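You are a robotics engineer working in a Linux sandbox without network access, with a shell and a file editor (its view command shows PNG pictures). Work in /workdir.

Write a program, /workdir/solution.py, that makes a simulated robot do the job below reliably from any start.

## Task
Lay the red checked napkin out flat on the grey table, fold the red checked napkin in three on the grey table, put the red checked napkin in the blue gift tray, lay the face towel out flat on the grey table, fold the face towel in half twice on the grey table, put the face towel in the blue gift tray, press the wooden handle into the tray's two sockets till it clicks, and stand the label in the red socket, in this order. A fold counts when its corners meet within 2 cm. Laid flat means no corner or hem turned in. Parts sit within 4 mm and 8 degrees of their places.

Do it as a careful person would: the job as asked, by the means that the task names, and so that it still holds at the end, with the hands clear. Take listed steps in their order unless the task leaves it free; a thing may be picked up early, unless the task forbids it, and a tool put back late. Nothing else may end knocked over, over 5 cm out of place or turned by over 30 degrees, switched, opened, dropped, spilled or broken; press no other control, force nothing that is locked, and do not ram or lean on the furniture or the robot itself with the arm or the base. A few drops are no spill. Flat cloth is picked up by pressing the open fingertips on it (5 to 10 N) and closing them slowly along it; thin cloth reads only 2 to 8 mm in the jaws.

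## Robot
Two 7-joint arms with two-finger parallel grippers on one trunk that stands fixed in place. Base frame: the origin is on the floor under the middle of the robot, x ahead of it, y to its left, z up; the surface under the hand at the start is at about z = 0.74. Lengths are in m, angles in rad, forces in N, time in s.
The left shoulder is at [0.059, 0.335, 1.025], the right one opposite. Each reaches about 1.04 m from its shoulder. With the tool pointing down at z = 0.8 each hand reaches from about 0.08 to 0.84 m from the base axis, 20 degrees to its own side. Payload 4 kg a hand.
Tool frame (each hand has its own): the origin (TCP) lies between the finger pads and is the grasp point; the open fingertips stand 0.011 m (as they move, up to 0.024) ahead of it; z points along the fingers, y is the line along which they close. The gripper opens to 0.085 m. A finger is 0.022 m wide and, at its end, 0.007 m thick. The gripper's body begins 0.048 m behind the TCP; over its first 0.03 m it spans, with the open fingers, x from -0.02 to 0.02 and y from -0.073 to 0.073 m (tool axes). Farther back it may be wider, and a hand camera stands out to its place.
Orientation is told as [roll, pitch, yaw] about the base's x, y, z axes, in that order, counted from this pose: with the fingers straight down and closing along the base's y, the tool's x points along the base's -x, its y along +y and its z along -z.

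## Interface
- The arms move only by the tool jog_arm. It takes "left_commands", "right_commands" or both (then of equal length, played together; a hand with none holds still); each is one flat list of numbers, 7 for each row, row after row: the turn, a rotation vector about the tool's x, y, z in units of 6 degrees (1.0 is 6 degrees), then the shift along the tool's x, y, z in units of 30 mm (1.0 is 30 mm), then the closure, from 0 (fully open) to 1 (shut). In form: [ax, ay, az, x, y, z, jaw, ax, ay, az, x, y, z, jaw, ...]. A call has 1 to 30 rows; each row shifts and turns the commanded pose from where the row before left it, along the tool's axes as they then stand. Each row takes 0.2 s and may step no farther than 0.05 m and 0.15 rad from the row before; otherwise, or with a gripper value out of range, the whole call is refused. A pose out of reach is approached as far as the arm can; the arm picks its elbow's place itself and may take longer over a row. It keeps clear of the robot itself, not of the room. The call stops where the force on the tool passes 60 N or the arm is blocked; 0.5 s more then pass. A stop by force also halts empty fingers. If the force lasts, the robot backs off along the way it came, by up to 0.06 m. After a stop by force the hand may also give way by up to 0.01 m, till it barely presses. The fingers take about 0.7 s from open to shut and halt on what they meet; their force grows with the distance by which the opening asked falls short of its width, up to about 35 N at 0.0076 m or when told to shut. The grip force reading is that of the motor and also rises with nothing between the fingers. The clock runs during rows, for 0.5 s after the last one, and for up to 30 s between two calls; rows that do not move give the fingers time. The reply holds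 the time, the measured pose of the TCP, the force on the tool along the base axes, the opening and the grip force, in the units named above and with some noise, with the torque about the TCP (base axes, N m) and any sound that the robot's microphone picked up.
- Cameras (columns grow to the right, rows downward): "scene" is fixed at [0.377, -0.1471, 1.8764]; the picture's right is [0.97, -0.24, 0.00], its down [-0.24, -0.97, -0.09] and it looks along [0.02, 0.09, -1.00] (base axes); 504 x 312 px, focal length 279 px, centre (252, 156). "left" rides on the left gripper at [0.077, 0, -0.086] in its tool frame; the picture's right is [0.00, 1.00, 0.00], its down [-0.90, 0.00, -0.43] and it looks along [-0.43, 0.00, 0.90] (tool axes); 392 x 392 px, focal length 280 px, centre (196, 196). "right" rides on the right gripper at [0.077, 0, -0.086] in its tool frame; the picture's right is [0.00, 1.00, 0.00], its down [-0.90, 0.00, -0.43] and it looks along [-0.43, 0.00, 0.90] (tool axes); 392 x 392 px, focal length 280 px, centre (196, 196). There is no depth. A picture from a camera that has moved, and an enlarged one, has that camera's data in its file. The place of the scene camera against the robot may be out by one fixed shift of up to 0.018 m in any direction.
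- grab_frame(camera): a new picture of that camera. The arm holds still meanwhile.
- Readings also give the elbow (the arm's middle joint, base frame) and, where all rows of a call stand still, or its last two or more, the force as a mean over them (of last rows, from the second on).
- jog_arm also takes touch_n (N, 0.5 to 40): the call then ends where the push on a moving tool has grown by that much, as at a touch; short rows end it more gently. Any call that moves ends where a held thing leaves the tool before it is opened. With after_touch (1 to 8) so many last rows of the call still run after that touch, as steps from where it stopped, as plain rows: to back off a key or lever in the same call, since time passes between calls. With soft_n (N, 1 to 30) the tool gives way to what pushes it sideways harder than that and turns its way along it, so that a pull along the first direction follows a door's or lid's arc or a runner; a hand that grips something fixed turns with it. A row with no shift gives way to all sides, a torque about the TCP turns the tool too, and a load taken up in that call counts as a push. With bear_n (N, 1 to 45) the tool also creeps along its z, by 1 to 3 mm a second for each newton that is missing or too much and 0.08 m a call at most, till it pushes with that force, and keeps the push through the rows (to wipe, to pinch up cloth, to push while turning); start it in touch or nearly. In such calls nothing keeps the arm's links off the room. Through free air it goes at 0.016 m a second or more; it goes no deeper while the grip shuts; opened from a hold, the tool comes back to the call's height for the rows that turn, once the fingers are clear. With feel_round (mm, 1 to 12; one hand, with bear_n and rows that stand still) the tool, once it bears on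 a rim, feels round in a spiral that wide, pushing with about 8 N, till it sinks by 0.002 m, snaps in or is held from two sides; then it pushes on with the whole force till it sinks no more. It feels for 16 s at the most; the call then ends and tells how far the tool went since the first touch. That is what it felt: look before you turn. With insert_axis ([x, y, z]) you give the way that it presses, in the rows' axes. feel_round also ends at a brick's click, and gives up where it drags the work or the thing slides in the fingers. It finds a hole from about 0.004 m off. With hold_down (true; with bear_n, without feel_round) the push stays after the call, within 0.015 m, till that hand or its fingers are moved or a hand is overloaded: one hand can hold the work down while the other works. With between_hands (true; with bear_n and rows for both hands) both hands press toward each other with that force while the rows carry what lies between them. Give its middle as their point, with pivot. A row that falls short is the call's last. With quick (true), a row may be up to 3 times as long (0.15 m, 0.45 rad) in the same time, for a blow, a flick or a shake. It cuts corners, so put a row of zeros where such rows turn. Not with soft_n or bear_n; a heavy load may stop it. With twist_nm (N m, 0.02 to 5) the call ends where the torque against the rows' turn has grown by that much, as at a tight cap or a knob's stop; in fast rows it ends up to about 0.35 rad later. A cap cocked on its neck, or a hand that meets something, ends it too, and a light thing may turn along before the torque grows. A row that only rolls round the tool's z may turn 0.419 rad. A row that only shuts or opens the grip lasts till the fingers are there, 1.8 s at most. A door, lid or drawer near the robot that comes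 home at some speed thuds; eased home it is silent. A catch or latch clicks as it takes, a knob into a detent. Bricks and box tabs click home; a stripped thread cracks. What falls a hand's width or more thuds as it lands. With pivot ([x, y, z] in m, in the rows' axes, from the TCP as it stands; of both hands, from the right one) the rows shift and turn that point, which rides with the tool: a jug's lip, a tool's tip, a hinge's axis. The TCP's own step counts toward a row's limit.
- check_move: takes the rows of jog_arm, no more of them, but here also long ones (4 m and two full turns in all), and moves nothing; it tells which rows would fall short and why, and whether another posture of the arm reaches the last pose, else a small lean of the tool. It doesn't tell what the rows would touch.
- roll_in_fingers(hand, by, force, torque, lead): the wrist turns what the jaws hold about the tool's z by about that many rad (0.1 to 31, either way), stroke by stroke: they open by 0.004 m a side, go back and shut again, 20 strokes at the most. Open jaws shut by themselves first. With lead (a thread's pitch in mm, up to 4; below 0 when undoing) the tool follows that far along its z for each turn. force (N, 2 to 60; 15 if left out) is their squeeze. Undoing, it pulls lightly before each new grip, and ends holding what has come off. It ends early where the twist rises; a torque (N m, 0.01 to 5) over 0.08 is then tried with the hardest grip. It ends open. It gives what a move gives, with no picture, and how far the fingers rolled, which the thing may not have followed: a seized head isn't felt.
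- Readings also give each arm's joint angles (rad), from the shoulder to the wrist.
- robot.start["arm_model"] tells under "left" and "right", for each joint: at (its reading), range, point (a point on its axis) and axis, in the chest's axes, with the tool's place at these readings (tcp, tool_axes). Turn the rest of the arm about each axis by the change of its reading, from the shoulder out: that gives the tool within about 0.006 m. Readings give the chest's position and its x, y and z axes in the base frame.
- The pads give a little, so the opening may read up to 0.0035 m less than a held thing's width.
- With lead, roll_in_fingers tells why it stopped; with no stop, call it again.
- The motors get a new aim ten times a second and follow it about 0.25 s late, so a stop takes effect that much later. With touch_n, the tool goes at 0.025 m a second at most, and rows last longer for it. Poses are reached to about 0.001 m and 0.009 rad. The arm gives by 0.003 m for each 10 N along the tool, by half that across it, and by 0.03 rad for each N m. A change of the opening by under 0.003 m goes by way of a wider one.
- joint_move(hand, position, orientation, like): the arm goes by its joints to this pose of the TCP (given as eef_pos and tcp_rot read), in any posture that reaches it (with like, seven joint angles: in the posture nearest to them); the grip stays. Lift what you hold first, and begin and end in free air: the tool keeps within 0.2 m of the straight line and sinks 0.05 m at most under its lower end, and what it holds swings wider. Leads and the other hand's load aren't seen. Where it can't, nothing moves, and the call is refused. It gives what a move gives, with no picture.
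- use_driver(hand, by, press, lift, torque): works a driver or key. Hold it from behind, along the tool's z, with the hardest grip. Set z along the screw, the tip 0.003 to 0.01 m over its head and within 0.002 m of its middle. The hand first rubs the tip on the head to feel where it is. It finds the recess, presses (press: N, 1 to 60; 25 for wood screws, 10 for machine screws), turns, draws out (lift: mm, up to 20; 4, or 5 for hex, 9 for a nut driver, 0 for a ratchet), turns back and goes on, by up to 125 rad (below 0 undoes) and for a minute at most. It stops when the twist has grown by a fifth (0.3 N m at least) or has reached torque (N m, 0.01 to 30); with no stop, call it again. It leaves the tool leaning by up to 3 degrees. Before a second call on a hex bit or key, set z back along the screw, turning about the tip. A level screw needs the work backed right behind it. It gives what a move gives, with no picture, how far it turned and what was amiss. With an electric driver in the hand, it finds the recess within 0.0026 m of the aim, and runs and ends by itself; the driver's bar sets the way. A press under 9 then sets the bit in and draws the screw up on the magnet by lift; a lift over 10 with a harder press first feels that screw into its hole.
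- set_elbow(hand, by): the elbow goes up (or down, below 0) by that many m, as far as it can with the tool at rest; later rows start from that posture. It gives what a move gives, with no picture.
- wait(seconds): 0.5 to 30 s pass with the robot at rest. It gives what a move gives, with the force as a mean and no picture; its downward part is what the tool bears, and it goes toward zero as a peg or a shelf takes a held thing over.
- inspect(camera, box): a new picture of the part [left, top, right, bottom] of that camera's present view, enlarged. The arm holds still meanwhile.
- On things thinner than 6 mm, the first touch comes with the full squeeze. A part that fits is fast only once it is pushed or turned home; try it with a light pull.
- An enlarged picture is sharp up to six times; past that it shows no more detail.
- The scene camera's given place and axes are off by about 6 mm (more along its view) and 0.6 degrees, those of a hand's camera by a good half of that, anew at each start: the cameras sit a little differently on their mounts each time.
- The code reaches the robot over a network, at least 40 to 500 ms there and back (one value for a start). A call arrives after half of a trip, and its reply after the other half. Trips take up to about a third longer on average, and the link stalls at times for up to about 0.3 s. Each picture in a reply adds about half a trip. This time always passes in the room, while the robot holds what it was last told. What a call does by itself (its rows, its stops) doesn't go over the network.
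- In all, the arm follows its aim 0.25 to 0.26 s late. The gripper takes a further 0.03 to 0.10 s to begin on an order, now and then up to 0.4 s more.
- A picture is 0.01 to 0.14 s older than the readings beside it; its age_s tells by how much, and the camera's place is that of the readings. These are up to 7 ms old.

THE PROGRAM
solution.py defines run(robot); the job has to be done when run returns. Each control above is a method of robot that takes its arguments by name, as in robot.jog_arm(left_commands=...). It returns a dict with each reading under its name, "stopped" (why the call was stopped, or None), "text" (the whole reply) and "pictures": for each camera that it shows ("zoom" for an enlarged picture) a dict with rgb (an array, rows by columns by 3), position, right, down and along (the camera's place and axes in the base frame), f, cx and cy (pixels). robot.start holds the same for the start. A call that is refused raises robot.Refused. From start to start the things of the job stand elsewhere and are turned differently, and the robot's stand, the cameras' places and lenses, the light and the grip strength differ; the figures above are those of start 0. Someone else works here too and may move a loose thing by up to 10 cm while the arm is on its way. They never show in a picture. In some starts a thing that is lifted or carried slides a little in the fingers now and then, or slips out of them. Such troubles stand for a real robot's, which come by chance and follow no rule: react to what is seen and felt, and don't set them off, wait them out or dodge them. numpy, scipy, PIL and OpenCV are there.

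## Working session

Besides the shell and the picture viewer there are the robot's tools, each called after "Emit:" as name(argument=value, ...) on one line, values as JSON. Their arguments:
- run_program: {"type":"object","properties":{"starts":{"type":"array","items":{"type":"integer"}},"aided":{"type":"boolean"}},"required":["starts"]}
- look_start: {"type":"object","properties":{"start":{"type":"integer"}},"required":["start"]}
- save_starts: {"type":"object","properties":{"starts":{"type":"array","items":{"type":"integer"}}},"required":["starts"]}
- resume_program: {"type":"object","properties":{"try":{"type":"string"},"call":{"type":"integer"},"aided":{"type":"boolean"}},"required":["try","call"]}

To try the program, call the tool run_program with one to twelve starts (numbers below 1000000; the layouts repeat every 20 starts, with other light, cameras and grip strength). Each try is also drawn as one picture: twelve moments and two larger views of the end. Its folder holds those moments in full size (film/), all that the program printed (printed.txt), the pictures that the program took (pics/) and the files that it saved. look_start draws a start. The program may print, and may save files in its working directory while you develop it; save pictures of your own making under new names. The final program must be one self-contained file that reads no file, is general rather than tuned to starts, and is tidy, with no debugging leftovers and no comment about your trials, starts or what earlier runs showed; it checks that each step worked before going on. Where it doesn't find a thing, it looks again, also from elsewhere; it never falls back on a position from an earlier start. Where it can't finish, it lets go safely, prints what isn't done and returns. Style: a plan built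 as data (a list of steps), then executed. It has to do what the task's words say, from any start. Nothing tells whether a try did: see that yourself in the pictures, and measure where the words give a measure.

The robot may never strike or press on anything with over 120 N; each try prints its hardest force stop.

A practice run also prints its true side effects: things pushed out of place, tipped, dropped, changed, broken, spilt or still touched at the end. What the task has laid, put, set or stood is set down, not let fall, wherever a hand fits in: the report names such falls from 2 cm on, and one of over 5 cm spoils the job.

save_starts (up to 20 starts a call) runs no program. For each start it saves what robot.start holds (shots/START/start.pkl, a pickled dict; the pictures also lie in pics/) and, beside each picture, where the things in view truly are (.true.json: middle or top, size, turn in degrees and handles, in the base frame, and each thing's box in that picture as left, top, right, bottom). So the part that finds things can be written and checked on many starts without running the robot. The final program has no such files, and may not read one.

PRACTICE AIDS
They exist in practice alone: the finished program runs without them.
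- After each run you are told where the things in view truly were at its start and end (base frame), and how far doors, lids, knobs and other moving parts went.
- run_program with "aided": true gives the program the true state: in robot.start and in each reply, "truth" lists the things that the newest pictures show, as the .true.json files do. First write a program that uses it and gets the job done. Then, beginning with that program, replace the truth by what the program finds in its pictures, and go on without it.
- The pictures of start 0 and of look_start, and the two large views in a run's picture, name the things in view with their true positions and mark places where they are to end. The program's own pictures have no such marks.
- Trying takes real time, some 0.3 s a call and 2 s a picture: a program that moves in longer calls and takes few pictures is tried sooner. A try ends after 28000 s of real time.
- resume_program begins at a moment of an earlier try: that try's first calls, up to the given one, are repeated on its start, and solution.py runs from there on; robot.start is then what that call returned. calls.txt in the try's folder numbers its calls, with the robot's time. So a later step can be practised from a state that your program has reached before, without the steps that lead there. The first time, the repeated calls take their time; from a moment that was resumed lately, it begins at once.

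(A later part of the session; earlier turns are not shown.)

```bash
cd /workdir; sed -n 561,1060p sol.py
```

```text
        lines = sharp > max(0.04, 6 * np.median(sharp[self.mask]))
        return Outline(self.map, ndimage.binary_fill_holes(grown(largest(opened(self.mask & ~grown(lines, 0.001), 0.004)), 0.004)))

    def tucks(self):
        """Where a corner or a stretch of hem is turned in: the place where it should lie, and the nearest point of the rim."""
        edges = self.edges()
        places = [e.ends[0] for e in edges] + [e.worst for e in edges if np.linalg.norm(e.worst - e.middle) < 0.35 * e.length]
        pairs = [(p, self.ring[np.linalg.norm(self.ring - p, axis=1).argmin()]) for p in places]
        return [(a, b) for a, b in pairs if FLAT_WITHIN <= np.linalg.norm(b - a) < 0.05 and (b - a) @ (self.middle - a) > 0]


class Edge:
    """A side of a cloth that lies as a rectangle; `fault` tells how far the rim strays from it."""

    def __init__(self, a, b, ring):
        self.ends, self.middle = (a, b), (a + b) / 2
        self.length, self.way = float(np.linalg.norm(b - a)), unit(b - a)
        self.inward = left_of(self.way)
        points = np.linspace(a, b, 60)
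        misses = np.linalg.norm(points[:, None] - ring, axis=-1).min(1)
        self.fault, self.worst = float(misses.max()), points[misses.argmax()]

    def bites(self, insets):
        first, last = np.broadcast_to(insets, 2)
        return [Bite(self.ends[0] + self.way * first, self.inward), Bite(self.ends[1] - self.way * last, self.inward)]


# ------------------------------------------------------- things on the table

class Block:
    """An upright box on the table; its length runs along `angle`."""

    def __init__(self, middle, angle, length, width, top):
        self.middle, self.angle = np.array(middle[:2], float), angle
        self.length, self.width, self.top = length, width, top

    def local(self, xy):
        return (np.asarray(xy) - self.middle) @ np.array([heading(self.angle), heading(self.angle + QUARTER)]).T

    def at(self, along, across=0.0):
        return self.middle + along * heading(self.angle) + across * heading(self.angle + QUARTER)

    def distance(self, points):
        beyond = np.c_[np.abs(self.local(points[:, :2])) - [self.length / 2, self.width / 2], points[:, 2] - self.top]
        return np.linalg.norm(np.maximum(beyond, 0), axis=1)


def hand_spheres(p, opening):
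    """Balls (middle, radius) that together cover the gripper, its camera and the wrist."""
    balls = [(0, 0, z, 0.046) for z in (-0.11, -0.15, -0.19, -0.23, -0.27)] + [(0.085, 0, -0.1, 0.03), (0.05, 0, -0.11, 0.025)]
    for side in (1, -1):
        balls += [(0, side * (opening / 2 + 0.002), 0.008, 0.012), (0, side * (opening / 2 + 0.008), -0.015, 0.015),
                  (0, side * (opening / 2 + 0.014), -0.04, 0.02), (0, side * 0.045, -0.068, 0.028)]
    balls = np.array(balls)
    return p[:3] + balls[:, :3] @ axes_of(p).T, balls[:, 3]


def clearance(p, opening, blocks):
    middles, radii = hand_spheres(p, opening)
    return min([(block.distance(middles) - radii).min() for block in blocks], default=1.0)


def hands_apart(p, q, opening):
    (middles_p, radii), (middles_q, _) = hand_spheres(p, opening), hand_spheres(q, opening)
    radii[:5] += 0.009
    return (np.linalg.norm(middles_p[:, None] - middles_q, axis=-1) - radii[:, None] - radii).min()


# ------------------------------------------------------------ hands and eyes

CARRY_Z = 0.96
LOOKOUTS = [(x, y) for x in (0.5, 0.74) for y in (-0.12, 0.22, -0.45)]      # together they cover the table
CADDY_LOOKOUT = (0.74, 0.22)
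CAMERA_AXES = np.array([[0, 1, 0], [-0.903, 0, -0.43], [-0.43, 0, 0.903]]).T


def fingertips_at(xy, z, yaw, pitch=0.0, roll=0.0, opening=0.0):
    """The tool pose that puts the middle between the fingertips over this point, and their lowest edge at z."""
    p = pose(xy, z, yaw, pitch, roll)
    axes = axes_of(p)
    p[:3] -= axes[:, 2] * tip_reach(opening)
    p[2] += 0.006 * abs(axes[2, 0]) + (opening / 2 + 0.005) * abs(axes[2, 1])
    return p


def tips_of(p, opening=0.0):
    return p[:3] + axes_of(p)[:, 2] * tip_reach(opening)


def camera_over(xy, z, yaw=0.0, pitch=0.0, roll=0.0):
    """The tool pose at this height whose camera has this spot of the table in the clear middle of its picture."""
    p = pose(xy, z, yaw, pitch, roll)
    eye, ray = axes_of(p) @ [0.077, 0, -0.086], axes_of(p) @ [-0.24, 0, 0.97]
    return shifted(p, *-(eye + ray * (TABLE_Z - z - eye[2]) / ray[2])[:2])


def camera_at(eye, target, yaw):
    """The tool pose with this yaw that puts the camera here and the target in the clear middle of its picture."""
    way = unit(np.asarray(target) - eye)
    ahead, aside = way[:2] @ heading(yaw), way[:2] @ heading(yaw + QUARTER)
    roll = np.arcsin(aside / 0.97)
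    p = pose(eye, eye[2], yaw, np.arctan2(0.24, 0.97 * np.cos(roll)) - np.arctan2(ahead, -way[2]), roll)
    return shifted(p, *-(axes_of(p) @ [0.077, 0, -0.086]))


def other(hand):
    return HANDS[1 - HANDS.index(hand)]


class Worker:
    """The robot with its calibrated cameras, and what it knows of the things that stand on the table."""

    def __init__(self, robot):
        self.arms = Arms(robot)
        self.robot = robot
        self.mount = {h: np.zeros(6) for h in HANDS}
        self.blocks = {}
        self.chance = np.random.default_rng(0)
        self.lane = None                      # y of the middle of the free stretch of table

    def picture(self, hand, box=None):
        arms = self.arms
        if box is None:
            picture = arms.note(self.robot.grab_frame(camera=hand))["pictures"][hand]
        else:
            picture = arms.note(self.robot.inspect(camera=hand, box=[int(v) for v in box]))["pictures"]["zoom"]
        view = View(picture).remounted(self.mount[hand])
        view.blank_fingers(arms.measured(hand), arms.opening(hand))
        keep_view(view, arms.reading)
        return view

    def close_up(self, hand, points, border=0.012):
        """An enlarged picture of these points, from where the hand stands."""
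        tool = self.arms.measured(hand)
        local = ((np.atleast_2d(points) - tool[:3]) @ axes_of(tool) - [0.077, 0, -0.086]) @ CAMERA_AXES
        pixels = 196 + 280 * local[:, :2] / local[:, 2:]
        half = np.clip(np.ptp(pixels, axis=0).max() / 2 + 280 * border / local[:, 2].min() + 8, 33, 196)
        middle = np.clip((pixels.min(0) + pixels.max(0)) / 2, half, 392 - half)
        return self.picture(hand, [*(middle - half), *(middle + half)])

    def reaching(self, hand, xy, z, yaw, pitch=0.0):
        """The pose that puts the fingertips here, leaned no more than reach asks for."""
        p = fingertips_at(xy, z, yaw, pitch)
        for _ in range(3):
            p = fingertips_at(xy, z, *self.arms.reach[hand].leaned(p)[3:])
        return p

    def over(self, hand, xy, z, turn=0.0):
        """The pose at this height that looks at this spot, leaned as reach asks for it."""
        p = camera_over(xy, z, SIDE[hand] * turn)
        for _ in range(3):
            p = camera_over(xy, z, *self.arms.reach[hand].leaned(p)[3:])
        return p

    def parked(self, hand):
        return pose((0.42, 0.40), 1.08, 0.8, 0.1) if hand == "left" else pose((0.42, -0.45), 1.08, -0.8, 0.1)

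    def go(self, paths, gaps=None):
        """Moves these hands through their way points, one after the other if need be, while an idle hand makes room."""
        arms, paths = self.arms, {h: np.atleast_2d(p) for h, p in paths.items()}
        count = len(next(iter(paths.values())))
        arms.take_bearings()
        arms.move({h: paths.get(h, [self.parked(h)] * count) for h in HANDS}, gaps)
        for step in range(count):
            for hand in HANDS[::-1]:
                if hand in paths and not arms.arrived(hand, paths[hand][-1]):
                    arms.move({hand: paths[hand][step]}, gaps)
        return all(arms.arrived(h, p[-1]) for h, p in paths.items())

    def spare_fingers(self):
        """The openings that take the fingers of each empty hand out of its camera's view."""
        return {h: FULL_OPENING for h in HANDS if not self.arms.holding(h)}

    def let_go(self):
        """Sets down whatever the hands hold, opens them and lifts them clear."""
        arms = self.arms
        if arms.holders():
            arms.move({h: shifted(arms.aim[h], dz=min(0.0, TABLE_Z + 0.035 - arms.aim[h][2])) for h in arms.holders()}, speed=0.025, touch_n=3)
        arms.hold({h: max(0.04, arms.gap[h]) for h in HANDS})
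        arms.move({h: shifted(p, dz=max(0.0, CARRY_Z - p[2])) for h, p in arms.aim.items()})

    def withdraw(self):
        self.let_go()
        self.go({h: self.parked(h) for h in HANDS}, self.spare_fingers())

    def relax(self, hands=()):
        """Brings these arms, and any that is twisted, into their easy posture."""
        for hand in HANDS:
            if hand in hands or self.arms.is_contorted(hand):
                self.arms.move({h: shifted(p, dz=max(0.0, 1.03 - p[2])) for h, p in self.arms.aim.items()})
                self.arms.straighten(hand, self.parked(hand))

    def get_ready(self):
        self.relax(HANDS)
        if any(map(self.arms.is_contorted, HANDS)):
            self.go({h: shifted(self.parked(h), *self.chance.uniform(-0.05, 0.1, 3)) for h in HANDS})
            raise StepFailed("an arm stays twisted")

    def sighted(self, mask, level, place, turn):
        """The outline of what this mask picks out near this place, seen whole and enlarged from above, or None."""
        def outline_in(view, low, high):
            m = Map(view, level, (max(low[0], TABLE_X[0] - 0.06), min(high[0], TABLE_X[1] + 0.03)), (low[1], high[1]))
            found = mask(m)
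            return Outline(m, found) if found.sum() * CELL ** 2 > 0.004 else None

        for z in (1.1, 1.16, 1.2):
            place = np.clip(place, (0.34, -0.6), (0.84, 0.42))
            hand = "left" if place[1] > 0.04 else "right"
            self.go({hand: self.over(hand, place, z, turn)}, self.spare_fingers())
            view = self.picture(hand)
            outline = outline_in(view, place - 0.36, place + 0.36)
            if outline is None:
                return None
            if outline.whole and np.linalg.norm(outline.middle - place) < 0.16:
                pixels = view.project(np.c_[outline.ring, np.full(len(outline.ring), level)])
                low, high = pixels.min(0) - 22, pixels.max(0) + 22
                half = min((high - low).max() / 2, 196)
                middle = np.clip((low + high) / 2, half, 392 - half)
                view = self.picture(hand, [*(middle - half), *(middle + half)])
                sharper = outline_in(view, outline.ring.min(0) - 0.045, outline.ring.max(0) + 0.045)
                return sharper if sharper and sharper.whole else outline
            place = outline.middle
        return None

    def sightings(self, mask, level, place=None, turn=0.0):
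        """Yields such outlines, first from over the place where the thing was left, then from all over the table."""
        self.relax()
        for lookout in [place] * (place is not None) + LOOKOUTS:
            outline = self.sighted(mask, level, lookout, turn)
            if outline is not None:
                yield outline

    def calibrate(self, hand):
        """Finds out how this hand's camera sits on its mount, from views of the same things from all sides."""
        side, views = SIDE[hand], []
        middle = np.array([0.46, 0.13 + 0.06 * side]) + self.chance.uniform(-0.015, 0.015, 2)
        for dx, dy, z, yaw, pitch in ((0, -0.12, 1.05, 0.1, 0), (0, 0.1, 1.03, 0.1, 0), (0, 0, 0.96, 0.1, -0.3), (0.1, 0, 1.0, 1.57, 0.5),
                                      (-0.08, 0, 1.0, 1.57, 0.5), (0, 0, 0.96, 3.14, 0.6), (0, 0.1, 1.03, 3.14, 0), (0, -0.12, 1.05, 3.14, 0)):
            self.go({hand: camera_over(middle + [dx, dy], z, yaw * side, pitch)})
            self.robot.wait(seconds=0.5)
            views.append(self.picture(hand))
        error = mount_error(views)
        if error is None:
            raise StepFailed("the %s camera's views have too little in common" % hand)
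        self.mount[hand] += error


# ------------------------------------------------- finding and sliding things

HOLDER_SIZE = (0.313, 0.049, 0.764)            # length, width, height of the top
TRAY_SIZE = (0.356, 0.2, 0.797)
MAT_SIZE = (0.19, 0.19, 0.743)
TRAY_FLOOR, SOCKET_TOP, HANDLE_TOP, CADDY_TOP = 0.743, 0.792, 0.892, 0.85
HANDLE_SPAN = 0.221                           # between its legs, and between the wooden sockets
RED_SOCKET = -0.185                           # from the tray's middle, along it
HANDLE_SEAT, LABEL_SEAT = 0.024, -0.135       # from the holder's middle, along it
LANE_OFFSET = 0.29                            # from the tray's middle to that of the free table beside it
HOLDER_AWAY, HOLDER_AT_HAND = 0.765, 0.61     # x at which the holder leaves room for a cloth, and at which it is in easy reach


def is_wood(red, yellow):
    return (red > 0.06) & (yellow > 0.17) & (yellow < 0.66) & (red > 0.3 * yellow)


def is_dark_wood(red, yellow):
    return (red > 0.23) & (yellow > 0.18) & (red > 0.6 * yellow) & (red < 1.6 * yellow)


def is_stick(red, yellow):
    return (red > 0.04) & (yellow > 0.2)


def is_card(red, yellow):
    return (red > 0) & (red < 0.12) & (yellow > 0.05) & (yellow < 0.24)


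def is_red(red, yellow):
    return (red > 0.4) & (yellow < 0.25)


def hull_of(mask):
    hull = np.zeros(mask.shape, np.uint8)
    if mask.any():
        cv2.fillConvexPoly(hull, cv2.convexHull(cv2.findNonZero(mask.astype(np.uint8))), 1)
    return hull > 0


def holder_mask(m):
    return largest(opened(closed(m.seen & is_wood(m.red, m.yellow), 0.004), 0.013))


def tray_mask(m):
    blue = opened(m.over_table & (m.yellow < -0.12) & (m.red < -0.04) & (m.light > -1.8), 0.001)
    return hull_of(blue & largest(grown(blue, 0.016), blue))


def caddy_mask(m):
    green = opened(m.seen & (m.red < -0.25) & (m.yellow > 0.05), 0.003)
    yellow = opened(m.seen & (m.yellow > 0.42) & (m.red > -0.05), 0.002)
    weave = green & grown(yellow & ~grown(opened(yellow, 0.018), 0.02), 0.02)
    return hull_of(weave & largest(grown(weave, 0.012), weave))


def block_of(outline, top):
    """The box of this height that shows as this outline. A side that faces the camera shows its foot."""
    edges, eye = sorted(outline.edges(), key=lambda e: -e.length), outline.map.view.eye
    away = [(eye[:2] - e.middle) @ e.inward for e in edges]
    middles = [e.middle + (a < 0) * (e.middle - eye[:2]) * (top - TABLE_Z) / (eye[2] - top) for e, a in zip(edges, away)]
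    frame = Block(outline.middle, bearing(edges[np.argmin(away[:2])].way), 0, 0, top)
    sides, ends = frame.local(middles[:2])[:, 1], frame.local(middles[2:])[:, 0]
    log('block', frame.at(ends.mean(), sides.mean()), np.degrees(frame.angle), np.ptp(ends), np.ptp(sides))
    return Block(frame.at(ends.mean(), sides.mean()), frame.angle, np.ptp(ends), np.ptp(sides), top)


def mat_in(m, colour):
    """The square that holds the most of this colour and the least of the bare table, or None."""
    weave = closed(colour & largest(grown(colour, 0.01), colour), 0.015)
    if weave.sum() * CELL ** 2 < 0.001:
        return None
    bare = m.seen & ~weave & opened((np.abs(m.red) < 0.05) & (np.abs(m.yellow) < 0.05), 0.008)
    evidence, centre = weave * np.float32(1) - bare, np.argwhere(weave).mean(0)
    fits, side = [], int(MAT_SIZE[0] / CELL / 2)
    for angle in np.radians(np.arange(-45, 45, 2)):
        axes = np.array([heading(angle), heading(angle + QUARTER)]) * 2
        cells = (centre + np.moveaxis(np.mgrid[-100:101, -100:101], 0, -1) @ axes).astype(np.float32)
        score = cv2.blur(cv2.remap(evidence, cells[..., 1], cells[..., 0], cv2.INTER_LINEAR), (side, side), borderType=cv2.BORDER_CONSTANT)
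        fits.append((score.max(), angle, m.place(cells[score > score.max() - 0.002].mean(0))))
    _, angle, middle = max(fits, key=lambda fit: fit[0])
    return Block(middle, angle, *MAT_SIZE)


class Things:
    """Finds the tray, the holder, the caddy and the mats, and slides loose things over the table."""

    def __init__(self, worker):
        self.worker, self.arms = worker, worker.arms
        self.tray = self.holder = self.holder_home = None
        self.mat_homes = []
        self.loaded = True                    # whether the handle stands in the holder

    def find(self, name, mask, size, last, turn=0.0):
        """Yields the thing's box and the map that shows it, for as long as there is another place to look from."""
        for _ in range(2):
            for outline in self.worker.sightings(mask, size[2], last and last.middle, turn):
                block = block_of(outline, size[2])
                if abs(block.length - size[0]) < 0.015 and -0.016 < block.width - size[1] < 0.028:
                    yield Block(block.at(0, min(0.0, size[1] - block.width) / 2), block.angle, *size), outline.map
        raise StepFailed("the %s is nowhere to be seen" % name)

    def find_tray(self):
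        """The tray, with its red socket at the back of its length."""
        for tray, m in self.find("gift tray", tray_mask, TRAY_SIZE, self.tray, QUARTER):
            red = tray.local(m.place(np.argwhere(is_red(m.red, m.yellow) & m.seen)))
            counts = [(np.linalg.norm(red - [end * RED_SOCKET, 0], axis=1) < 0.012).sum() for end in (1, -1)]
            if max(counts) > 60 or self.tray:
                tray.angle = nearest_turn(tray.angle, self.tray.angle, np.pi) if self.tray else nearest_turn(tray.angle + np.pi * np.argmax(counts), 0)
                break
        self.tray, blocks = tray, self.worker.blocks
        for side in (1, -1):
            blocks["tray side", side] = Block(tray.at(0, side * (tray.width / 2 - 0.005)), tray.angle, tray.length, 0.01, tray.top)
            blocks["tray end", side] = Block(tray.at(side * (tray.length / 2 - 0.005)), tray.angle, 0.01, tray.width, tray.top)
            blocks["socket", side] = Block(tray.at(0, side * HANDLE_SPAN / 2), tray.angle, 0.02, 0.026, SOCKET_TOP)
        blocks["red socket"] = Block(tray.at(RED_SOCKET), tray.angle, 0.016, 0.016, SOCKET_TOP)
        compare(self, 'gift tray', tray)
        return tray

    def find_holder(self):
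        """The holder; its length points from the label's place toward the handle's."""
        for holder, m in self.find("holder", holder_mask, HOLDER_SIZE, self.holder):
            if self.holder:
                holder.angle = nearest_turn(holder.angle, self.holder.angle, np.pi)
                break
            band = holder.local(m.place(np.argwhere(opened(m.seen & is_dark_wood(m.red, m.yellow), 0.002))))
            legs = [(np.linalg.norm(band - [end * (HANDLE_SEAT + HANDLE_SPAN / 2), 0], axis=1) < 0.012).sum() for end in (1, -1)]
            if np.ptp(legs) > 40:
                holder.angle = nearest_turn(holder.angle + np.pi * np.argmax(legs), 0)
                break
        self.holder = self.worker.blocks["holder"] = holder
        self.worker.blocks["handle"] = Block(holder.middle, holder.angle, holder.length, 0.02, HANDLE_TOP if self.loaded else holder.top)
        compare(self, 'trimmings holder', holder)
        return holder

    def find_caddy(self):
        """Notes the caddy, if there is one, as something to keep clear of."""
        for outline in self.worker.sightings(caddy_mask, CADDY_TOP, CADDY_LOOKOUT):
            caddy = block_of(outline, CADDY_TOP)
            self.worker.blocks["caddy"] = Block(caddy.middle, caddy.angle, caddy.length + 0.025, caddy.width + 0.02, CADDY_TOP)
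            compare(self, 'woven caddy', self.worker.blocks["caddy"])
            return

    def find_mats(self):
        """The green and the blue mat; None for one that is hidden."""
        self.worker.go({"left": self.worker.over("left", LOOKOUTS[1], 1.14)}, self.worker.spare_fingers())
        m = Map(self.worker.picture("left"), MAT_SIZE[2], (TABLE_X[0] - 0.02, 0.8), (self.worker.lane, TABLE_Y[1]))
        mats = [mat_in(m, colour) for colour in mat_colours(m)]
        for mat in mats: compare(self, 'woven table mat', mat)
        return mats

    def survey(self):
        self.worker.lane = self.find_tray().middle[1] + LANE_OFFSET
        self.find_caddy()
        self.mat_homes = self.find_mats()

    def slide_holder(self, holder, middle, angle):
        """Slides the holder over the table: by the legs of the handle while that stands in it, else by its body."""
        def carried(p, share):
            frame = Block(holder.middle + (middle - holder.middle) * share, holder.angle + (angle - holder.angle) * share, *HOLDER_SIZE)
            return pose(frame.at(*holder.local(p[:2])), p[2], p[3] + frame.angle - holder.angle, p[4])

        arms, yaw = self.arms, nearest_turn(holder.angle, -QUARTER, np.pi)
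        if self.loaded:
            legs = [holder.at(HANDLE_SEAT) + heading(yaw) * HANDLE_SPAN / 2 * -SIDE[h] for h in HANDS]
            poses, gap = {h: pose(leg, holder.top + 0.031, yaw + QUARTER, -0.78) for h, leg in zip(HANDS, legs)}, 0.028
        else:
            poses, gap = {"right": fingertips_at(holder.middle, TABLE_Z + 0.005, yaw, opening=holder.width)}, FULL_OPENING
        gaps = {h: gap for h in poses}
        if self.worker.go({h: [drawn_back(p, 0.22), drawn_back(p, 0.04)] for h, p in poses.items()}, gaps):
            arms.move(poses, speed=0.025, touch_n=4)
            if all(arms.arrived(h, p) for h, p in poses.items()):
                arms.hold({h: 0 for h in poses}, 4); state(arms, 'gripped', list(poses))
                if all(arms.opening(h) > 0.008 for h in poses):
                    self.holder_home = self.holder_home or holder
                    arms.move({h: [carried(p, share) for share in (0.33, 0.67, 1)] for h, p in poses.items()}, speed=0.06, spin=0.2)
                    state(arms, 'slid', list(poses))
                arms.hold(gaps, 3)
        arms.move({h: [drawn_back(arms.aim[h], 0.05), shifted(drawn_back(arms.aim[h], 0.1), dz=0.1)] for h in poses}, speed=0.12)

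    def bring_holder(self, middle, angle):
        """Slides the holder to this place, until it is seen there."""
        for _ in range(5):
            holder = self.find_holder()
            angle = nearest_turn(angle, holder.angle, np.pi)
            if np.linalg.norm(holder.middle - middle) < 0.012 and abs(holder.angle - angle) < 0.08:
                return
            self.worker.relax(HANDS)
            self.slide_holder(holder, middle, angle)
            self.holder = Block(middle, angle, *HOLDER_SIZE)
        raise StepFailed("the holder does not slide to where it should")

    def holder_to(self, x):
        self.bring_holder(np.array([x, self.worker.lane + 0.015]), QUARTER)

    def holder_back(self):
        if self.holder_home:
            self.bring_holder(self.holder_home.middle, self.holder_home.angle)

    def slide_mat(self, mat, middle, angle):
        """Presses the open fingertips on the mat and draws it to this place."""
        arms, hand = self.arms, "left"
        start = fingertips_at(mat.middle, mat.top, 0.5, opening=FULL_OPENING)
        if self.worker.go({hand: [shifted(start, dz=0.2), shifted(start, dz=0.012)]}, {hand: FULL_OPENING}):
            arms.move({hand: shifted(start, dz=-0.003)}, speed=0.02, touch_n=3)
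            arms.hold({hand: FULL_OPENING}, 4, bear_n=8)
            arms.move({hand: arms.aim[hand] + pose(middle - mat.middle, 0, angle - mat.angle)}, speed=0.03, spin=0.2, bear_n=8)
        arms.move({hand: shifted(arms.aim[hand], dz=0.15)})

    def mats_back(self):
        """Slides each mat that was pulled along with a cloth back to its place."""
        if not self.mat_homes:
            return
        for _ in range(4):
            strays = [(mat, place.middle, nearest_turn(place.angle, mat.angle, QUARTER))
                      for mat, place in zip(self.find_mats(), self.mat_homes) if mat and place]
            strays = [(mat, middle, angle) for mat, middle, angle in strays if np.linalg.norm(mat.middle - middle) > V['mat'] or abs(mat.angle - angle) > 0.25]
            if not strays:
                return
            self.slide_mat(*strays[0])
        raise StepFailed("a mat does not slide back to its place")


# ------------------------------------------------------------ cloth handling

Pinch = namedtuple("Pinch", "gap margin force tilt")      # margin: from the rim to the outer finger's pad
Cloth = namedtuple("Cloth", "name side thickness pinch wad mask checked")      # wad: the least that a sound pinch reads
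Grip = namedtuple("Grip", "poses bites pinch")

NAPKIN = Cloth("red checked napkin", 0.263, 0.002, Pinch(0.032, 0.007, 7, 0), 0.0012, napkin_mask, True)
TOWEL = Cloth("face towel", 0.277, 0.004, Pinch(0.03, 0.009, 7, 0), 0.003, towel_mask, False)
PRESS = Pinch(0.012, 0.012, 4, 0)
AHEAD, LEFT = np.array([1.0, 0.0]), np.array([0.0, 1.0])
V = dict()


def lean_for(spacing):
    """How far two hands that stand this far apart lean outward, so that their cameras clear each other."""
    return float(np.clip(np.arccos(np.clip((spacing / 2 - 0.01) / 0.13, -1, 1)) - 0.725, 0.0, 0.62))


def side_by_side(middle, z, turn, spacing, twists=(0, 0)):
    """Poses for two hands that lean away from each other; their fingers close along `turn`."""
    poses = {}
    for hand, twist in zip(HANDS, twists):
        lean = lean_for(spacing)
        pitch, roll = np.arctan(np.tan(lean) * np.cos(twist)), np.arcsin(np.sin(lean) * np.sin(twist))
        poses[hand] = fingertips_at(middle + SIDE[hand] * spacing / 2 * heading(turn + QUARTER), z,
                                    turn + SIDE[hand] * QUARTER + twist, pitch, roll)
    return poses


def spot_of(bite, pinch):
```

```bash
cd /workdir; sed -n 1061,1500p sol.py
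```

```text
    return bite.at + bite.inward * (pinch.gap / 2 + pinch.margin)


class ClothWork:
    """Finding, pinching, lifting and laying one cloth."""

    def __init__(self, things, cloth):
        self.things, self.worker, self.arms, self.cloth = things, things.worker, things.arms, cloth
        self.at = LOOKOUTS[1]                 # where to look first
        self.outline = None                   # as last seen, till a hand comes near
        self.base = TABLE_Z
        self.parts = (1, 1)                   # into how many parts the folds divide its two sides

    @property
    def layers(self):
        return self.parts[0] * self.parts[1]

    @property
    def lane(self):
        return self.worker.lane

    def top(self):
        return self.base + self.cloth.thickness * self.layers

    def wipe_hands(self):
        """Draws each open hand low over the table, so that cloth that clings to it comes off."""
        for hand in HANDS:
            spots = [fingertips_at((x, self.lane + dy), TABLE_Z + z, SIDE[hand] * 1.2, pitch) for x, dy, z, pitch in
                     ((0.4, 0, 0.25, 0), (0.42, 0, 0.03, 0), (0.5, 0.06, 0.03, 0.4), (0.56, -0.06, 0.03, -0.4), (0.62, 0, 0.03, 0), (0.6, 0, 0.25, 0))]
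            self.worker.go({hand: spots}, {hand: FULL_OPENING})

    def look(self):
        """Finds the cloth where it was left, or else anywhere on the table."""
        for _ in range(2):
            for outline in self.worker.sightings(self.cloth.mask, self.top(), self.at):
                self.outline, self.at = outline, outline.middle
                log('area', outline.area, 'len', np.array([e.length for e in outline.edges()]), 'fault', np.array([e.fault for e in outline.edges()]), 'mid', outline.middle, outline.whole)
                true_corners(self, outline)
                return outline
            self.wipe_hands()
        raise StepFailed("the %s is nowhere to be seen" % self.cloth.name)

    # Choosing how the hands stand.

    def pinch_poses(self, hand, bite, yaw, pinch):
        """The poses with this yaw, upright ones first, in which the hand can pinch the rim here."""
        reach, spot = self.arms.reach[hand], spot_of(bite, pinch)
        if spot[0] - pinch.gap / 2 < TABLE_X[0] + 0.008:
            return []
        z = self.base if pinch.tilt > 0 else self.top()
        roll = pinch.tilt * np.sign(heading(yaw + QUARTER) @ bite.inward)
        poses = [fingertips_at(spot, z, yaw, pitch, roll, pinch.gap) for pitch in (0, 0.15, -0.15, 0.3, -0.3, 0.45, -0.45, 0.6, -0.6)]
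        return [p for p in poses if reach.can_wind(p) and max(reach.shortfall(p), reach.shortfall(shifted(p, dz=0.05))) <= 0
                and clearance(p, pinch.gap, self.worker.blocks.values()) > 0.004]

    def all_pinch_poses(self, hand, bite, pinch):
        yaws = [nearest_turn(bearing(bite.inward) + way * QUARTER, SIDE[hand] * 2.2) for way in (1, -1)]
        return [p for yaw in yaws for p in self.pinch_poses(hand, bite, yaw, pinch)]

    def one_hand_grip(self, bite, pinch, hands=HANDS):
        """The easiest hand and pose to pinch the rim here with fingers that close across it, or None."""
        options = [(3 * abs(p[4]) + 0.15 * abs(p[3]) - SIDE[h] * (p[1] + 0.1) * 3, Grip({h: p}, {h: bite}, pinch))
                   for h in hands if h == "left" or len(hands) == 1 or bite.at[1] < 0.05 for p in self.all_pinch_poses(h, bite, pinch)]
        return min(options, key=lambda o: o[0])[1] if options else None

    def steady_grip(self, bites, pinch, travel, turn=0.0):
        """The easiest poses for two hands to pinch the rim at these places, then go this far and turn this much, or None."""
        options = []
        for order in (bites, bites[::-1]):
            across = order[0].at - order[1].at
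            if abs(nearest_turn(bearing(across) - QUARTER, 0)) > 1.95:
                continue
            choices = [[p for p in self.all_pinch_poses(h, b, pinch) if self.arms.reach[h].can_wind(p + [*travel, 0, turn, 0, 0])]
                       for h, b in zip(HANDS, order)]
            for p, q in itertools.product(*choices):
                short = sum(max(0, self.arms.reach[h].shortfall(shifted(r, *travel, 0.03))) for h, r in zip(HANDS, (p, q)))
                cost = abs(p[4]) + abs(q[4]) + 0.12 * (abs(p[3]) + abs(q[3])) + 8 * short + 0.2 * unit(across)[0]
                options.append((cost, Grip(dict(left=p, right=q), dict(zip(HANDS, order)), pinch)))
        return next((g for _, g in sorted(options, key=lambda o: o[0]) if hands_apart(*g.poses.values(), pinch.gap) > 0.015), None)

    def lifting_grip(self, bites, pinch):
        """The easiest poses for two hands to pinch the rim at these places and bring it side by side, or None."""
        options = []
        for order, way in itertools.product((bites, bites[::-1]), (1, -1)):
            turn = nearest_turn(bearing(spot_of(order[0], pinch) - spot_of(order[1], pinch)) - QUARTER, 0)
            askew = [nearest_turn(bearing(-way * b.inward) - turn, 0) for b in order]
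            if abs(turn) > 1.95 or np.abs(askew).sum() > 3.3:
                continue
            choices = [self.pinch_poses(h, b, turn + SIDE[h] * QUARTER + a, pinch) for h, b, a in zip(HANDS, order, askew)]
            for p, q in sorted(itertools.product(*choices), key=lambda pq: pq[0][4] ** 2 + pq[1][4] ** 2):
                if hands_apart(p, q, pinch.gap) > 0.015:
                    cost = abs(p[4]) + abs(q[4]) + 0.3 * abs(turn) + np.abs(askew).sum()
                    options.append((cost, Grip(dict(left=p, right=q), dict(zip(HANDS, order)), pinch)))
                    break
        return min(options, key=lambda o: o[0])[1] if options else None

    # Taking hold and letting go.

    def press_on(self, poses, pinch):
        """Sets the open fingertips down from just above and presses them on the cloth."""
        self.arms.move({h: shifted(p, dz=-0.002) for h, p in poses.items()}, speed=0.02, touch_n=4)
        self.arms.hold({h: pinch.gap for h in poses}, 3, bear_n=pinch.force)
        state(self.arms, 'touch', list(poses))

    def come_over(self, grip):
        self.outline = None
        return self.worker.go({h: [shifted(p, dz=max(CARRY_Z - p[2], 0.1)), shifted(p, dz=0.012)] for h, p in grip.poses.items()},
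                              {h: grip.pinch.gap for h in grip.poses})

    @staticmethod
    def inner_side(grip, hand):
        return np.sign(heading(grip.poses[hand][3] + QUARTER) @ grip.bites[hand].inward)

    def work_fingers(self, grip, hands, gap, rows=4, **options):
        """Opens or shuts the fingers while the inner ones stand still."""
        arms, tracks, gaps = self.arms, {}, {}
        for hand in hands:
            inward = self.inner_side(grip, hand) * heading(arms.aim[hand][3] + QUARTER)
            gaps[hand] = np.linspace(arms.gap[hand], gap, rows + 1)[1:]
            tracks[hand] = [shifted(arms.aim[hand], *(inward * (arms.gap[hand] - g) / 2)) for g in gaps[hand]]
        arms.play(tracks, gaps, **options)

    def take(self, grip, tries, thickness):
        """Pinches the cloth and tells whether every hand holds this much of it."""
        arms, pinch, poses = self.arms, grip.pinch, grip.poses
        if not self.come_over(grip):
            return False
        for attempt in range(tries):
            log('pinch', tuple(pinch), attempt)
            self.press_on(poses, pinch)
            self.work_fingers(grip, poses, 0, bear_n=pinch.force)
            state(arms, 'shut', list(poses))
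            arms.move({h: shifted(arms.aim[h], *(grip.bites[h].inward * 0.003), 0.012) for h in poses}, speed=0.04)
            state(arms, 'lifted', list(poses))
            poses = {h: shifted(p, *(grip.bites[h].inward * 0.004 * (pinch.margin < 0.02))) for h, p in poses.items() if arms.opening(h) < thickness}
            if not poses or attempt == tries - 1:
                break
            partly = [h for h in poses if arms.holding(h)]
            if partly:
                arms.move({h: shifted(arms.aim[h], *(grip.bites[h].inward * -0.003), -0.011) for h in partly}, speed=0.04)
                self.press_open(grip, partly)
            pinch = pinch._replace(gap=pinch.gap + 0.004, force=pinch.force + 2)
            poses = {h: p + [0, 0, 0, 0, 0, 0.06 * self.inner_side(grip, h)] for h, p in poses.items()}
            arms.move({h: shifted(p, dz=0.012) for h, p in poses.items()}, {h: pinch.gap for h in poses})
        return not poses

    def let_go(self, hands):
        """Opens the fingers, rises and opens them fully, so that nothing clings to them."""
        arms = self.arms
        arms.hold({h: max(0.04, arms.gap[h]) for h in hands})
        arms.move({h: shifted(arms.aim[h], dz=max(0.0, 0.93 - arms.aim[h][2])) for h in hands})
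        arms.hold({h: FULL_OPENING for h in hands})

    def press_open(self, grip, hands):
        """Undoes the pinch: the fingertips press on the cloth again and spread it."""
        self.arms.hold({h: 0 for h in hands}, 3, bear_n=3)
        self.work_fingers(grip, hands, grip.pinch.gap, bear_n=3)
        self.arms.move({h: shifted(self.arms.aim[h], dz=0.02) for h in hands})


Lay = namedtuple("Lay", "trail tip trust turned")     # where a laid cloth trails, the tip it was held by, if that is a corner
Choice = namedtuple("Choice", "worth bites whole_hem trust")
SHORTEST_HEM = 0.112                          # that both hands can pinch side by side


class Spreading(ClothWork):
    """Turns a heap into a flat square, by taking it up at the best corners and hems that show and drawing it out."""

    awkward = False                           # whether it has been found to lie where it cannot be pinched

    def settle(self, hands):
        self.arms.hold({h: 0 for h in hands}, 4)

    def lay_by_tip(self, hand, yaw, trust):
        """Lets the cloth hang from this hand and draws it along the table."""
        arms, x, y = self.arms, 0.45, self.lane - 0.16
        here = arms.aim[hand]
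        length = self.cloth.side * 1.41 - 0.045
        start = fingertips_at((x, y), TABLE_Z + length + 0.02, yaw)
        if here[1] < y:                       # out of the tray, it has to hang clear of the rim first
            path = [np.r_[here[:2], start[2] + 0.08, here[3], 0, 0], shifted(start, dz=0.08)]
        else:
            path = [shifted(here, dz=np.clip(start[2] - here[2], 0, 0.2)),
                    np.r_[here[:2] * 0.7 + start[:2] * 0.3, start[2] + 0.03, here[3] * 0.7 + yaw * 0.3, 0, 0]]
        arms.move({hand: path + [shifted(start, dz=0.03)]}, speed=0.2)
        state(arms, 'hang', [hand])
        if arms.holding(hand):
            self.settle([hand])
            arms.move({hand: [start] + [fingertips_at((x, y + length * np.sin(t)), TABLE_Z + 0.012 + (length + 0.008) * (1 - t / QUARTER), yaw)
                                        for t in np.linspace(0, QUARTER, 6)[1:]]}, speed=0.14)
        self.at = np.array([x, self.lane + 0.02])
        trust *= arms.holding(hand)
        self.let_go([hand])
        return Lay(-LEFT, np.array([x, y + length + 0.02]), trust, False)

    def carry(self, stations, **options):
        poses = [side_by_side(np.array(s[0]), *s[1:]) for s in stations]
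        return self.arms.move({h: [p[h] for p in poses] for h in HANDS}, **options)

    def spacing(self):
        return np.linalg.norm(tips_of(self.arms.measured("left")) - tips_of(self.arms.measured("right")))

    def lay_by_hem(self, grip, whole_hem, turn_over):
        """Lifts the cloth by two points of its rim, pulls it taut and draws it out over the table."""
        arms, side = self.arms, self.cloth.side
        left, right = (tips_of(arms.aim[h])[:2] for h in HANDS)
        middle, spacing = (left + right) / 2, np.linalg.norm(left - right)
        turn = nearest_turn(bearing(left - right) - QUARTER, 0)
        twists = np.array([arms.aim[h][3] - turn - SIDE[h] * QUARTER for h in HANDS])
        way = np.sign(heading(turn + twists[0]) @ grip.bites["left"].inward) * (1 if turn_over else -1)
        centre, top = np.array([0.49, self.lane]), TABLE_Z + side + 0.06
        self.carry([(middle + (centre - middle) * t * t, TABLE_Z + 0.1 + (top - TABLE_Z - 0.1) * min(1, 1.5 * t),
                     turn * (1 - t), spacing, twists * (1 - t)) for t in np.linspace(0, 1, 7)], speed=0.18)
        if not whole_hem and len(arms.holders()) == 2:
            self.carry([(centre, top, 0, s) for s in np.linspace(spacing, side * 1.45, 5)[1:]], speed=0.025, touch_n=3)
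            log('stretched', spacing, self.spacing())
            spacing = self.spacing() - 0.008
            self.carry([(centre, top, 0, spacing)])
        state(arms, 'hang')
        y = self.lane + max(0.0, spacing - side) / 2
        length = side if spacing < side * 1.05 else side * 0.8
        start, end = (0.34, 0.385 + length) if way > 0 else (0.68, (0.62 if whole_hem else 0.645) - min(length, 0.263))
        if len(arms.holders()) == 2:
            self.carry([((start, y), top, 0, spacing)], speed=0.15)
            self.settle(HANDS)
        if len(arms.holders()) == 2:
            path = [(start + (end - start) * np.sin(t), 0.02 + (length - 0.02) * (1 - t / QUARTER)) for t in np.linspace(0, QUARTER, 6)]
            self.carry([((x, y), TABLE_Z + z, 0, spacing) for x, z in path + [(end, self.cloth.thickness + 0.005)]], speed=0.13)
            state(arms, 'down')
        held = arms.holders()
        if len(held) == 1 and arms.aim[held[0]][2] > TABLE_Z + 0.06:
            arms.move({other(held[0]): self.worker.parked(other(held[0]))}, {other(held[0]): FULL_OPENING})
            return self.lay_by_tip(held[0], 0.0, 0.6)
        self.at = np.array([0.5, y])
        if len(held) == 2 and not turn_over:
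            self.press_open(grip, HANDS)
        self.let_go(HANDS)
        return Lay(-way * AHEAD, None, 0.0, turn_over)

    def hem_trust(self, outline, corner, k, length):
        """From 0 to 1: how likely this stretch of the rim is a hem and not a crease."""
        inward = left_of(corner.ways[k]) * (1, -1)[k]
        return outline.along_checks(corner.at, corner.ways[k], max(length, 0.02), inward) if self.cloth.checked else 0.85

    def corner_trust(self, outline, lay):
        """From 0 to 1 for each tip of the outline: how likely it is a corner of the cloth."""
        trust = {}
        for c in outline.corners:
            hems = [self.hem_trust(outline, c, k, min(c.lengths[k], 0.045)) for k in (0, 1)]
            trust[c] = max(c.squareness * np.sqrt(hems[0] * hems[1]), 0.1)
            if lay and lay.tip is not None:
                if (outline.ring @ lay.trail).max() - c.at @ lay.trail < 0.01:
                    trust[c] = max(trust[c], 0.35)
                if np.linalg.norm(c.at - lay.tip) < 0.04:
                    trust[c] = max(trust[c], 0.7 * lay.trust)
        return trust

    def hem_choices(self, outline, trust):
        """Ways to take the cloth up by a corner and a second point of its hem."""
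        side = self.cloth.side
        for c, k in itertools.product(outline.corners, (0, 1)):
            run, length = c.runs[k], c.lengths[k]
            if not 0.04 < length < side + 0.02:
                continue
            way = unit(run[-1] - c.at) if length > SHORTEST_HEM else c.ways[k]
            inward = left_of(way) * (1, -1)[k]
            partner = max([trust[d] for d in outline.corners if np.linalg.norm(d.at - run[-1]) < 0.02], default=0)
            share = min(length / side, 1)
            worth = np.sqrt(trust[c] * self.hem_trust(outline, c, k, length)) * (0.1 + 0.6 * share + 0.6 * partner * share ** 8)
            second = c.at + way * (max(length, SHORTEST_HEM) - 0.016)
            for depth in (0.0, 0.01, 0.02, 0.03):
                if outline.covers(second + np.outer(depth + np.array([0.006, 0.02, 0.04]), inward)):
                    bites = [Bite(c.at + way * 0.016, inward), Bite(second + inward * depth, inward)]
                    yield Choice(worth * (1 - 8 * depth), bites, share > 0.96, trust[c])
                    break

    def choices(self, outline, lay):
        """The ways to take the cloth up: by one tip, by a hem, or by two corners."""
        side, trust = self.cloth.side, self.corner_trust(outline, lay)
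        tips = {c: Bite(c.at + c.inward * 0.012, c.inward) for c in outline.corners}
        spread = np.clip((outline.area / side ** 2 - 0.3) / 0.3, 0, 1)
        found = [Choice(1e-4, [Bite(outline.middle - way * 0.024, way)], False, 0.0) for way in (AHEAD, LEFT)]
        for c, tip in tips.items():
            worth = 0.07 + 0.07 * trust[c] + 0.04 * (outline.middle - c.at) @ c.inward / side
            again = lay and lay.tip is not None and np.linalg.norm(c.at - lay.tip) < 0.04
            found.append(Choice(worth * (1 - 0.7 * spread) * (0.6 if again else 1), [tip], False, trust[c]))
        if outline.area < 0.24 * side ** 2 or self.base != TABLE_Z or outline.middle[1] > self.lane + 0.2:
            return found
        found += self.hem_choices(outline, trust)
        for c, d in itertools.combinations(outline.corners, 2):
            span = np.linalg.norm(c.at - d.at) / side
            if 0.35 < span < 1.03:
                found.append(Choice((0.45 + 0.4 * span) * trust[c] * trust[d], [tips[c], tips[d]], False, trust[c]))
        return found

    def best_grip(self, outline, lay, whim):
        """The most promising choice that the hands can reach. Some chance keeps it from repeating a vain one."""
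        def rated(choice):
            places = np.array([b.at for b in choice.bites])
            worth = choice.worth * (1 - 0.2 * unit(places[0] - places[-1])[0] ** 2) * np.exp(whim * self.worker.chance.normal())
            if lay and lay.tip is None and (places @ lay.trail).max() < (outline.ring @ lay.trail).min() + 0.04:
                worth *= 0.1 if lay.turned else 0.6
            elif lay and lay.turned and (places @ lay.trail).min() < (outline.ring @ lay.trail).min() + 0.04:
                worth *= 0.4
            return choice._replace(worth=worth)

        best = None
        for choice in sorted(map(rated, self.choices(outline, lay)), key=lambda c: -c.worth):
            if best and choice.worth < best[1].worth:
                break
            bites = choice.bites
            grip = self.lifting_grip(bites, self.cloth.pinch) if len(bites) == 2 else self.one_hand_grip(bites[0], self.cloth.pinch)
            if grip is not None:
                worth = choice.worth * (1 - 0.8 * max(abs(p[4]) for p in grip.poses.values()) * (len(bites) == 1))
                if not best or worth > best[1].worth:
                    best = grip, choice._replace(worth=worth)
        if not best:
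            raise StepFailed("no hand can reach the " + self.cloth.name)
        choice = best[1]; bites = choice.bites
        log('choice', choice.worth, [np.round(b.at, 3).tolist() for b in bites], choice.whole_hem, choice.trust, whim)
        draw(outline, [b.at + b.inward * d for b in bites for d in (0, 0.02)], 'o')
        return best

    def take_up_and_lay(self, outline, lay, whim, turn_over):
        """One round of unfolding."""
        grip, choice = self.best_grip(outline, lay, whim)
        if not self.take(grip, 3, self.cloth.wad) and not all(map(self.arms.holding, grip.poses)):
            self.let_go(grip.poses)
            return None
        self.base, self.parts = TABLE_Z, (1, 1)
        if len(grip.poses) == 2:
            if turn_over: log('#flip')
            return self.lay_by_hem(grip, choice.whole_hem, turn_over)
        (hand, p), = grip.poses.items()
        yaw = 0.0 if self.inner_side(grip, hand) < 0 else np.pi
        if lay and lay.tip is not None and np.linalg.norm(lay.tip - p[:2]) < 0.07:
            yaw = self.worker.chance.uniform(0.6, 2.6)
        return self.lay_by_tip(hand, SIDE[hand] * max(yaw, 0.3 * (hand == "right")), choice.trust)

    def slide(self, edge, tucks):
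        """Draws the cloth over the table by fingertips pressed on one hem, which pulls out pleats and sets it square."""
        arms, outward = self.arms, -np.sign(edge.inward[0])
        goal = np.array([0.672 if outward > 0 else 0.337, self.lane])
        insets = [0.02 + max([1.41 * np.linalg.norm(b - a) for a, b in tucks if np.linalg.norm(a - end) < 0.01], default=0) for end in edge.ends]
        grip = self.steady_grip(edge.bites(insets), PRESS, goal - edge.middle)
        draw(self._o, [b.at for b in edge.bites(insets)], 'o'); log('#slide')
        if grip is None or not self.come_over(grip):
            return
        self.press_on(grip.poses, PRESS)
        ends = {h: goal + SIDE[h] * LEFT * (np.linalg.norm(b.at - edge.middle) + 0.002) for h, b in grip.bites.items()}
        arms.move({h: shifted(arms.aim[h], *(spot_of(Bite(ends[h], -outward * AHEAD), PRESS) - spot_of(b, PRESS)))
                   for h, b in grip.bites.items()}, speed=0.05, bear_n=PRESS.force)
        state(arms, 'slid')
        arms.move({h: shifted(arms.aim[h], dz=0.12) for h in HANDS})
        self.at = self.at + goal - edge.middle

    def turn_out(self, place, rim):
        """One finger holds the cloth down while the other one catches a turned-in flap, lifts it over and presses it out."""
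        hinge, inward = np.clip(np.linalg.norm(rim - place) + 0.003, 0.014, 0.036), unit(rim - place)
        travel = 2 * hinge + 0.007
        pinch = Pinch(np.clip(0.083 - travel, 0.004, 0.024), travel + 0.005, 4, 0)
        grip = self.one_hand_grip(Bite(place, inward), pinch)
        draw(self._o, [place, rim], 'o'); log('#rub%.0f' % (np.linalg.norm(rim - place) * 1000), grip is not None)
        if grip is None or not self.come_over(grip):
            return
        self.press_on(grip.poses, pinch)
        (hand, p), = grip.poses.items()
        gone = np.linspace(0, travel, int(travel / 0.0036) + 1)[1:]
        rise = np.interp(gone, [0.011, 0.5 * hinge + 0.009, hinge + 0.006, 1.5 * hinge + 0.005, travel], [0, 0.4, 0.6, 0.45, -0.04]) * min(hinge, 0.022)
        rolls = -self.inner_side(grip, hand) * np.arcsin(rise / (pinch.gap + gone + 0.007))
        held, offset = place + inward * (pinch.margin + pinch.gap), self.arms.aim[hand] - p
        track = [fingertips_at(held - inward * gap / 2 * np.cos(roll), self.top(), p[3], p[4], roll, gap) + offset
                 for gap, roll in zip(pinch.gap + gone, rolls)]
        self.arms.play({hand: track + track[-1:] * 4}, {hand: np.r_[pinch.gap + gone, [pinch.gap + travel] * 4]}, bear_n=pinch.force)
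        state(self.arms, 'rubbed', [hand])
        self.arms.move({hand: shifted(self.arms.aim[hand], dz=0.12)})

    def is_flat(self, outline, slack):
        side = self.cloth.side
        return outline.area > (0.97 - 5 * slack) * side ** 2 and all(
            abs(e.length - side) < 0.01 + slack and e.fault < FLAT_WITHIN + slack for e in outline.edges())

    def is_in_lane(self, outline):
        far = outline.edge(AHEAD)
        return abs(far.inward[1]) < 0.2 and abs(outline.middle[1] - self.lane) < 0.035 and outline.middle[0] > 0.458 and far.middle[0] < 0.686

    def spread(self):
        """Goes on until the cloth is seen to lie flat and square in the lane."""
        lay, slid, tried, best, vain = None, False, [], 0.0, 0
        for count in range(80):
            outline = self._o = self.outline or self.look()
            flat, share = self.is_flat(outline, np.interp(count, [20, 60], [0, 0.003])), outline.area / self.cloth.side ** 2
            if flat and self.is_in_lane(outline) and (count or not self.awkward):
                draw(outline, [], 'o')
                self.base, self.parts, self.awkward = TABLE_Z, (1, 1), False
                return
            if self.arms.reading['time'] > V['limit']: break
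            self.outline = None
            trail = lay.trail if lay and lay.tip is None else AHEAD * np.sign(0.51 - outline.middle[0]) if flat else None
            tucks, turned = outline.tucks() if share > 0.78 else [], bool(lay and lay.turned)
            fresh = [(a, b) for a, b in tucks if len(tried) < 5 and not any(
                np.linalg.norm(a - c) < 0.025 and abs(np.linalg.norm(b - a) - np.linalg.norm(d - c)) < 0.004 for c, d in tried)]
            if not slid and not turned and trail is not None and share > 0.8 and abs(outline.edge(trail).inward[1]) < 0.5:
                self.slide(outline.edge(trail), tucks)
                slid = True
            elif fresh and (turned or share > 0.87):
                for tuck in fresh:
                    self.turn_out(*tuck)
                tried += fresh
            else:
                best, vain = max(best, share), 0 if share > best + 0.02 else vain + 1
                small = any(np.linalg.norm(a - b) < 0.028 for a, b in tucks)
                turn_over = bool(tried and tucks) and not turned and (small or vain > 0) and share > 0.92
                lay = self.take_up_and_lay(outline, lay, min(0.05 + 0.04 * vain, 0.25), turn_over)
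                slid, tried = False, []
        raise StepFailed("the %s does not come to lie flat" % self.cloth.name)


Fold = namedtuple("Fold", "edge pinch thickness offset sweep parts")      # offset: where the edge lands, from its opposite one

RIDGE = 0.018                                 # how high a pinch stands up between the fingers
HEM_SCOOP = Pinch(0.055, -0.006, 8, 0.13)     # the outer finger stands on the table and sweeps up all the layers
STRIP_SCOOP = Pinch(0.05, -0.004, 8, 0.08)
SQUARE_SCOOP = Pinch(0.05, -0.008, 8, 0.25)
# The inner layer of a second fold comes out too long; the first fold shifts it, so that both its ends share the excess.
FIRST_FOLD = Fold(AHEAD, TOWEL.pinch, TOWEL.wad, (0.009, -0.011), 0.025, (2, 1))
SECOND_FOLD = Fold(LEFT, HEM_SCOOP, 0.0055, (-0.002, -0.007), 0.0, (2, 2))


class Folding(Spreading):
    """Folds a flat cloth and brings it into the tray."""

    misfolds = 0                              # seen so far

    def check_shape(self, slack=0.0):
        """Looks at the cloth, which has to lie as the rectangle that its folds make, with its top layer reaching into the corners."""
        edges, leeway = sorted(self.look().edges(), key=lambda e: e.length), min(0.0165 + 0.001 * self.misfolds, 0.0195)
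        errors = [e.length - self.cloth.side / n - 0.002 for e, n in zip(edges, np.repeat(self.parts, 2))]
        draw(self.outline, [], 'o'); log('#shape', self.parts, np.round(np.array(errors) * 1000), round(max(e.fault for e in edges) * 1000)); record(self)
        if max(*np.abs(errors), *(e.fault for e in edges)) > 0.017 + slack:
```

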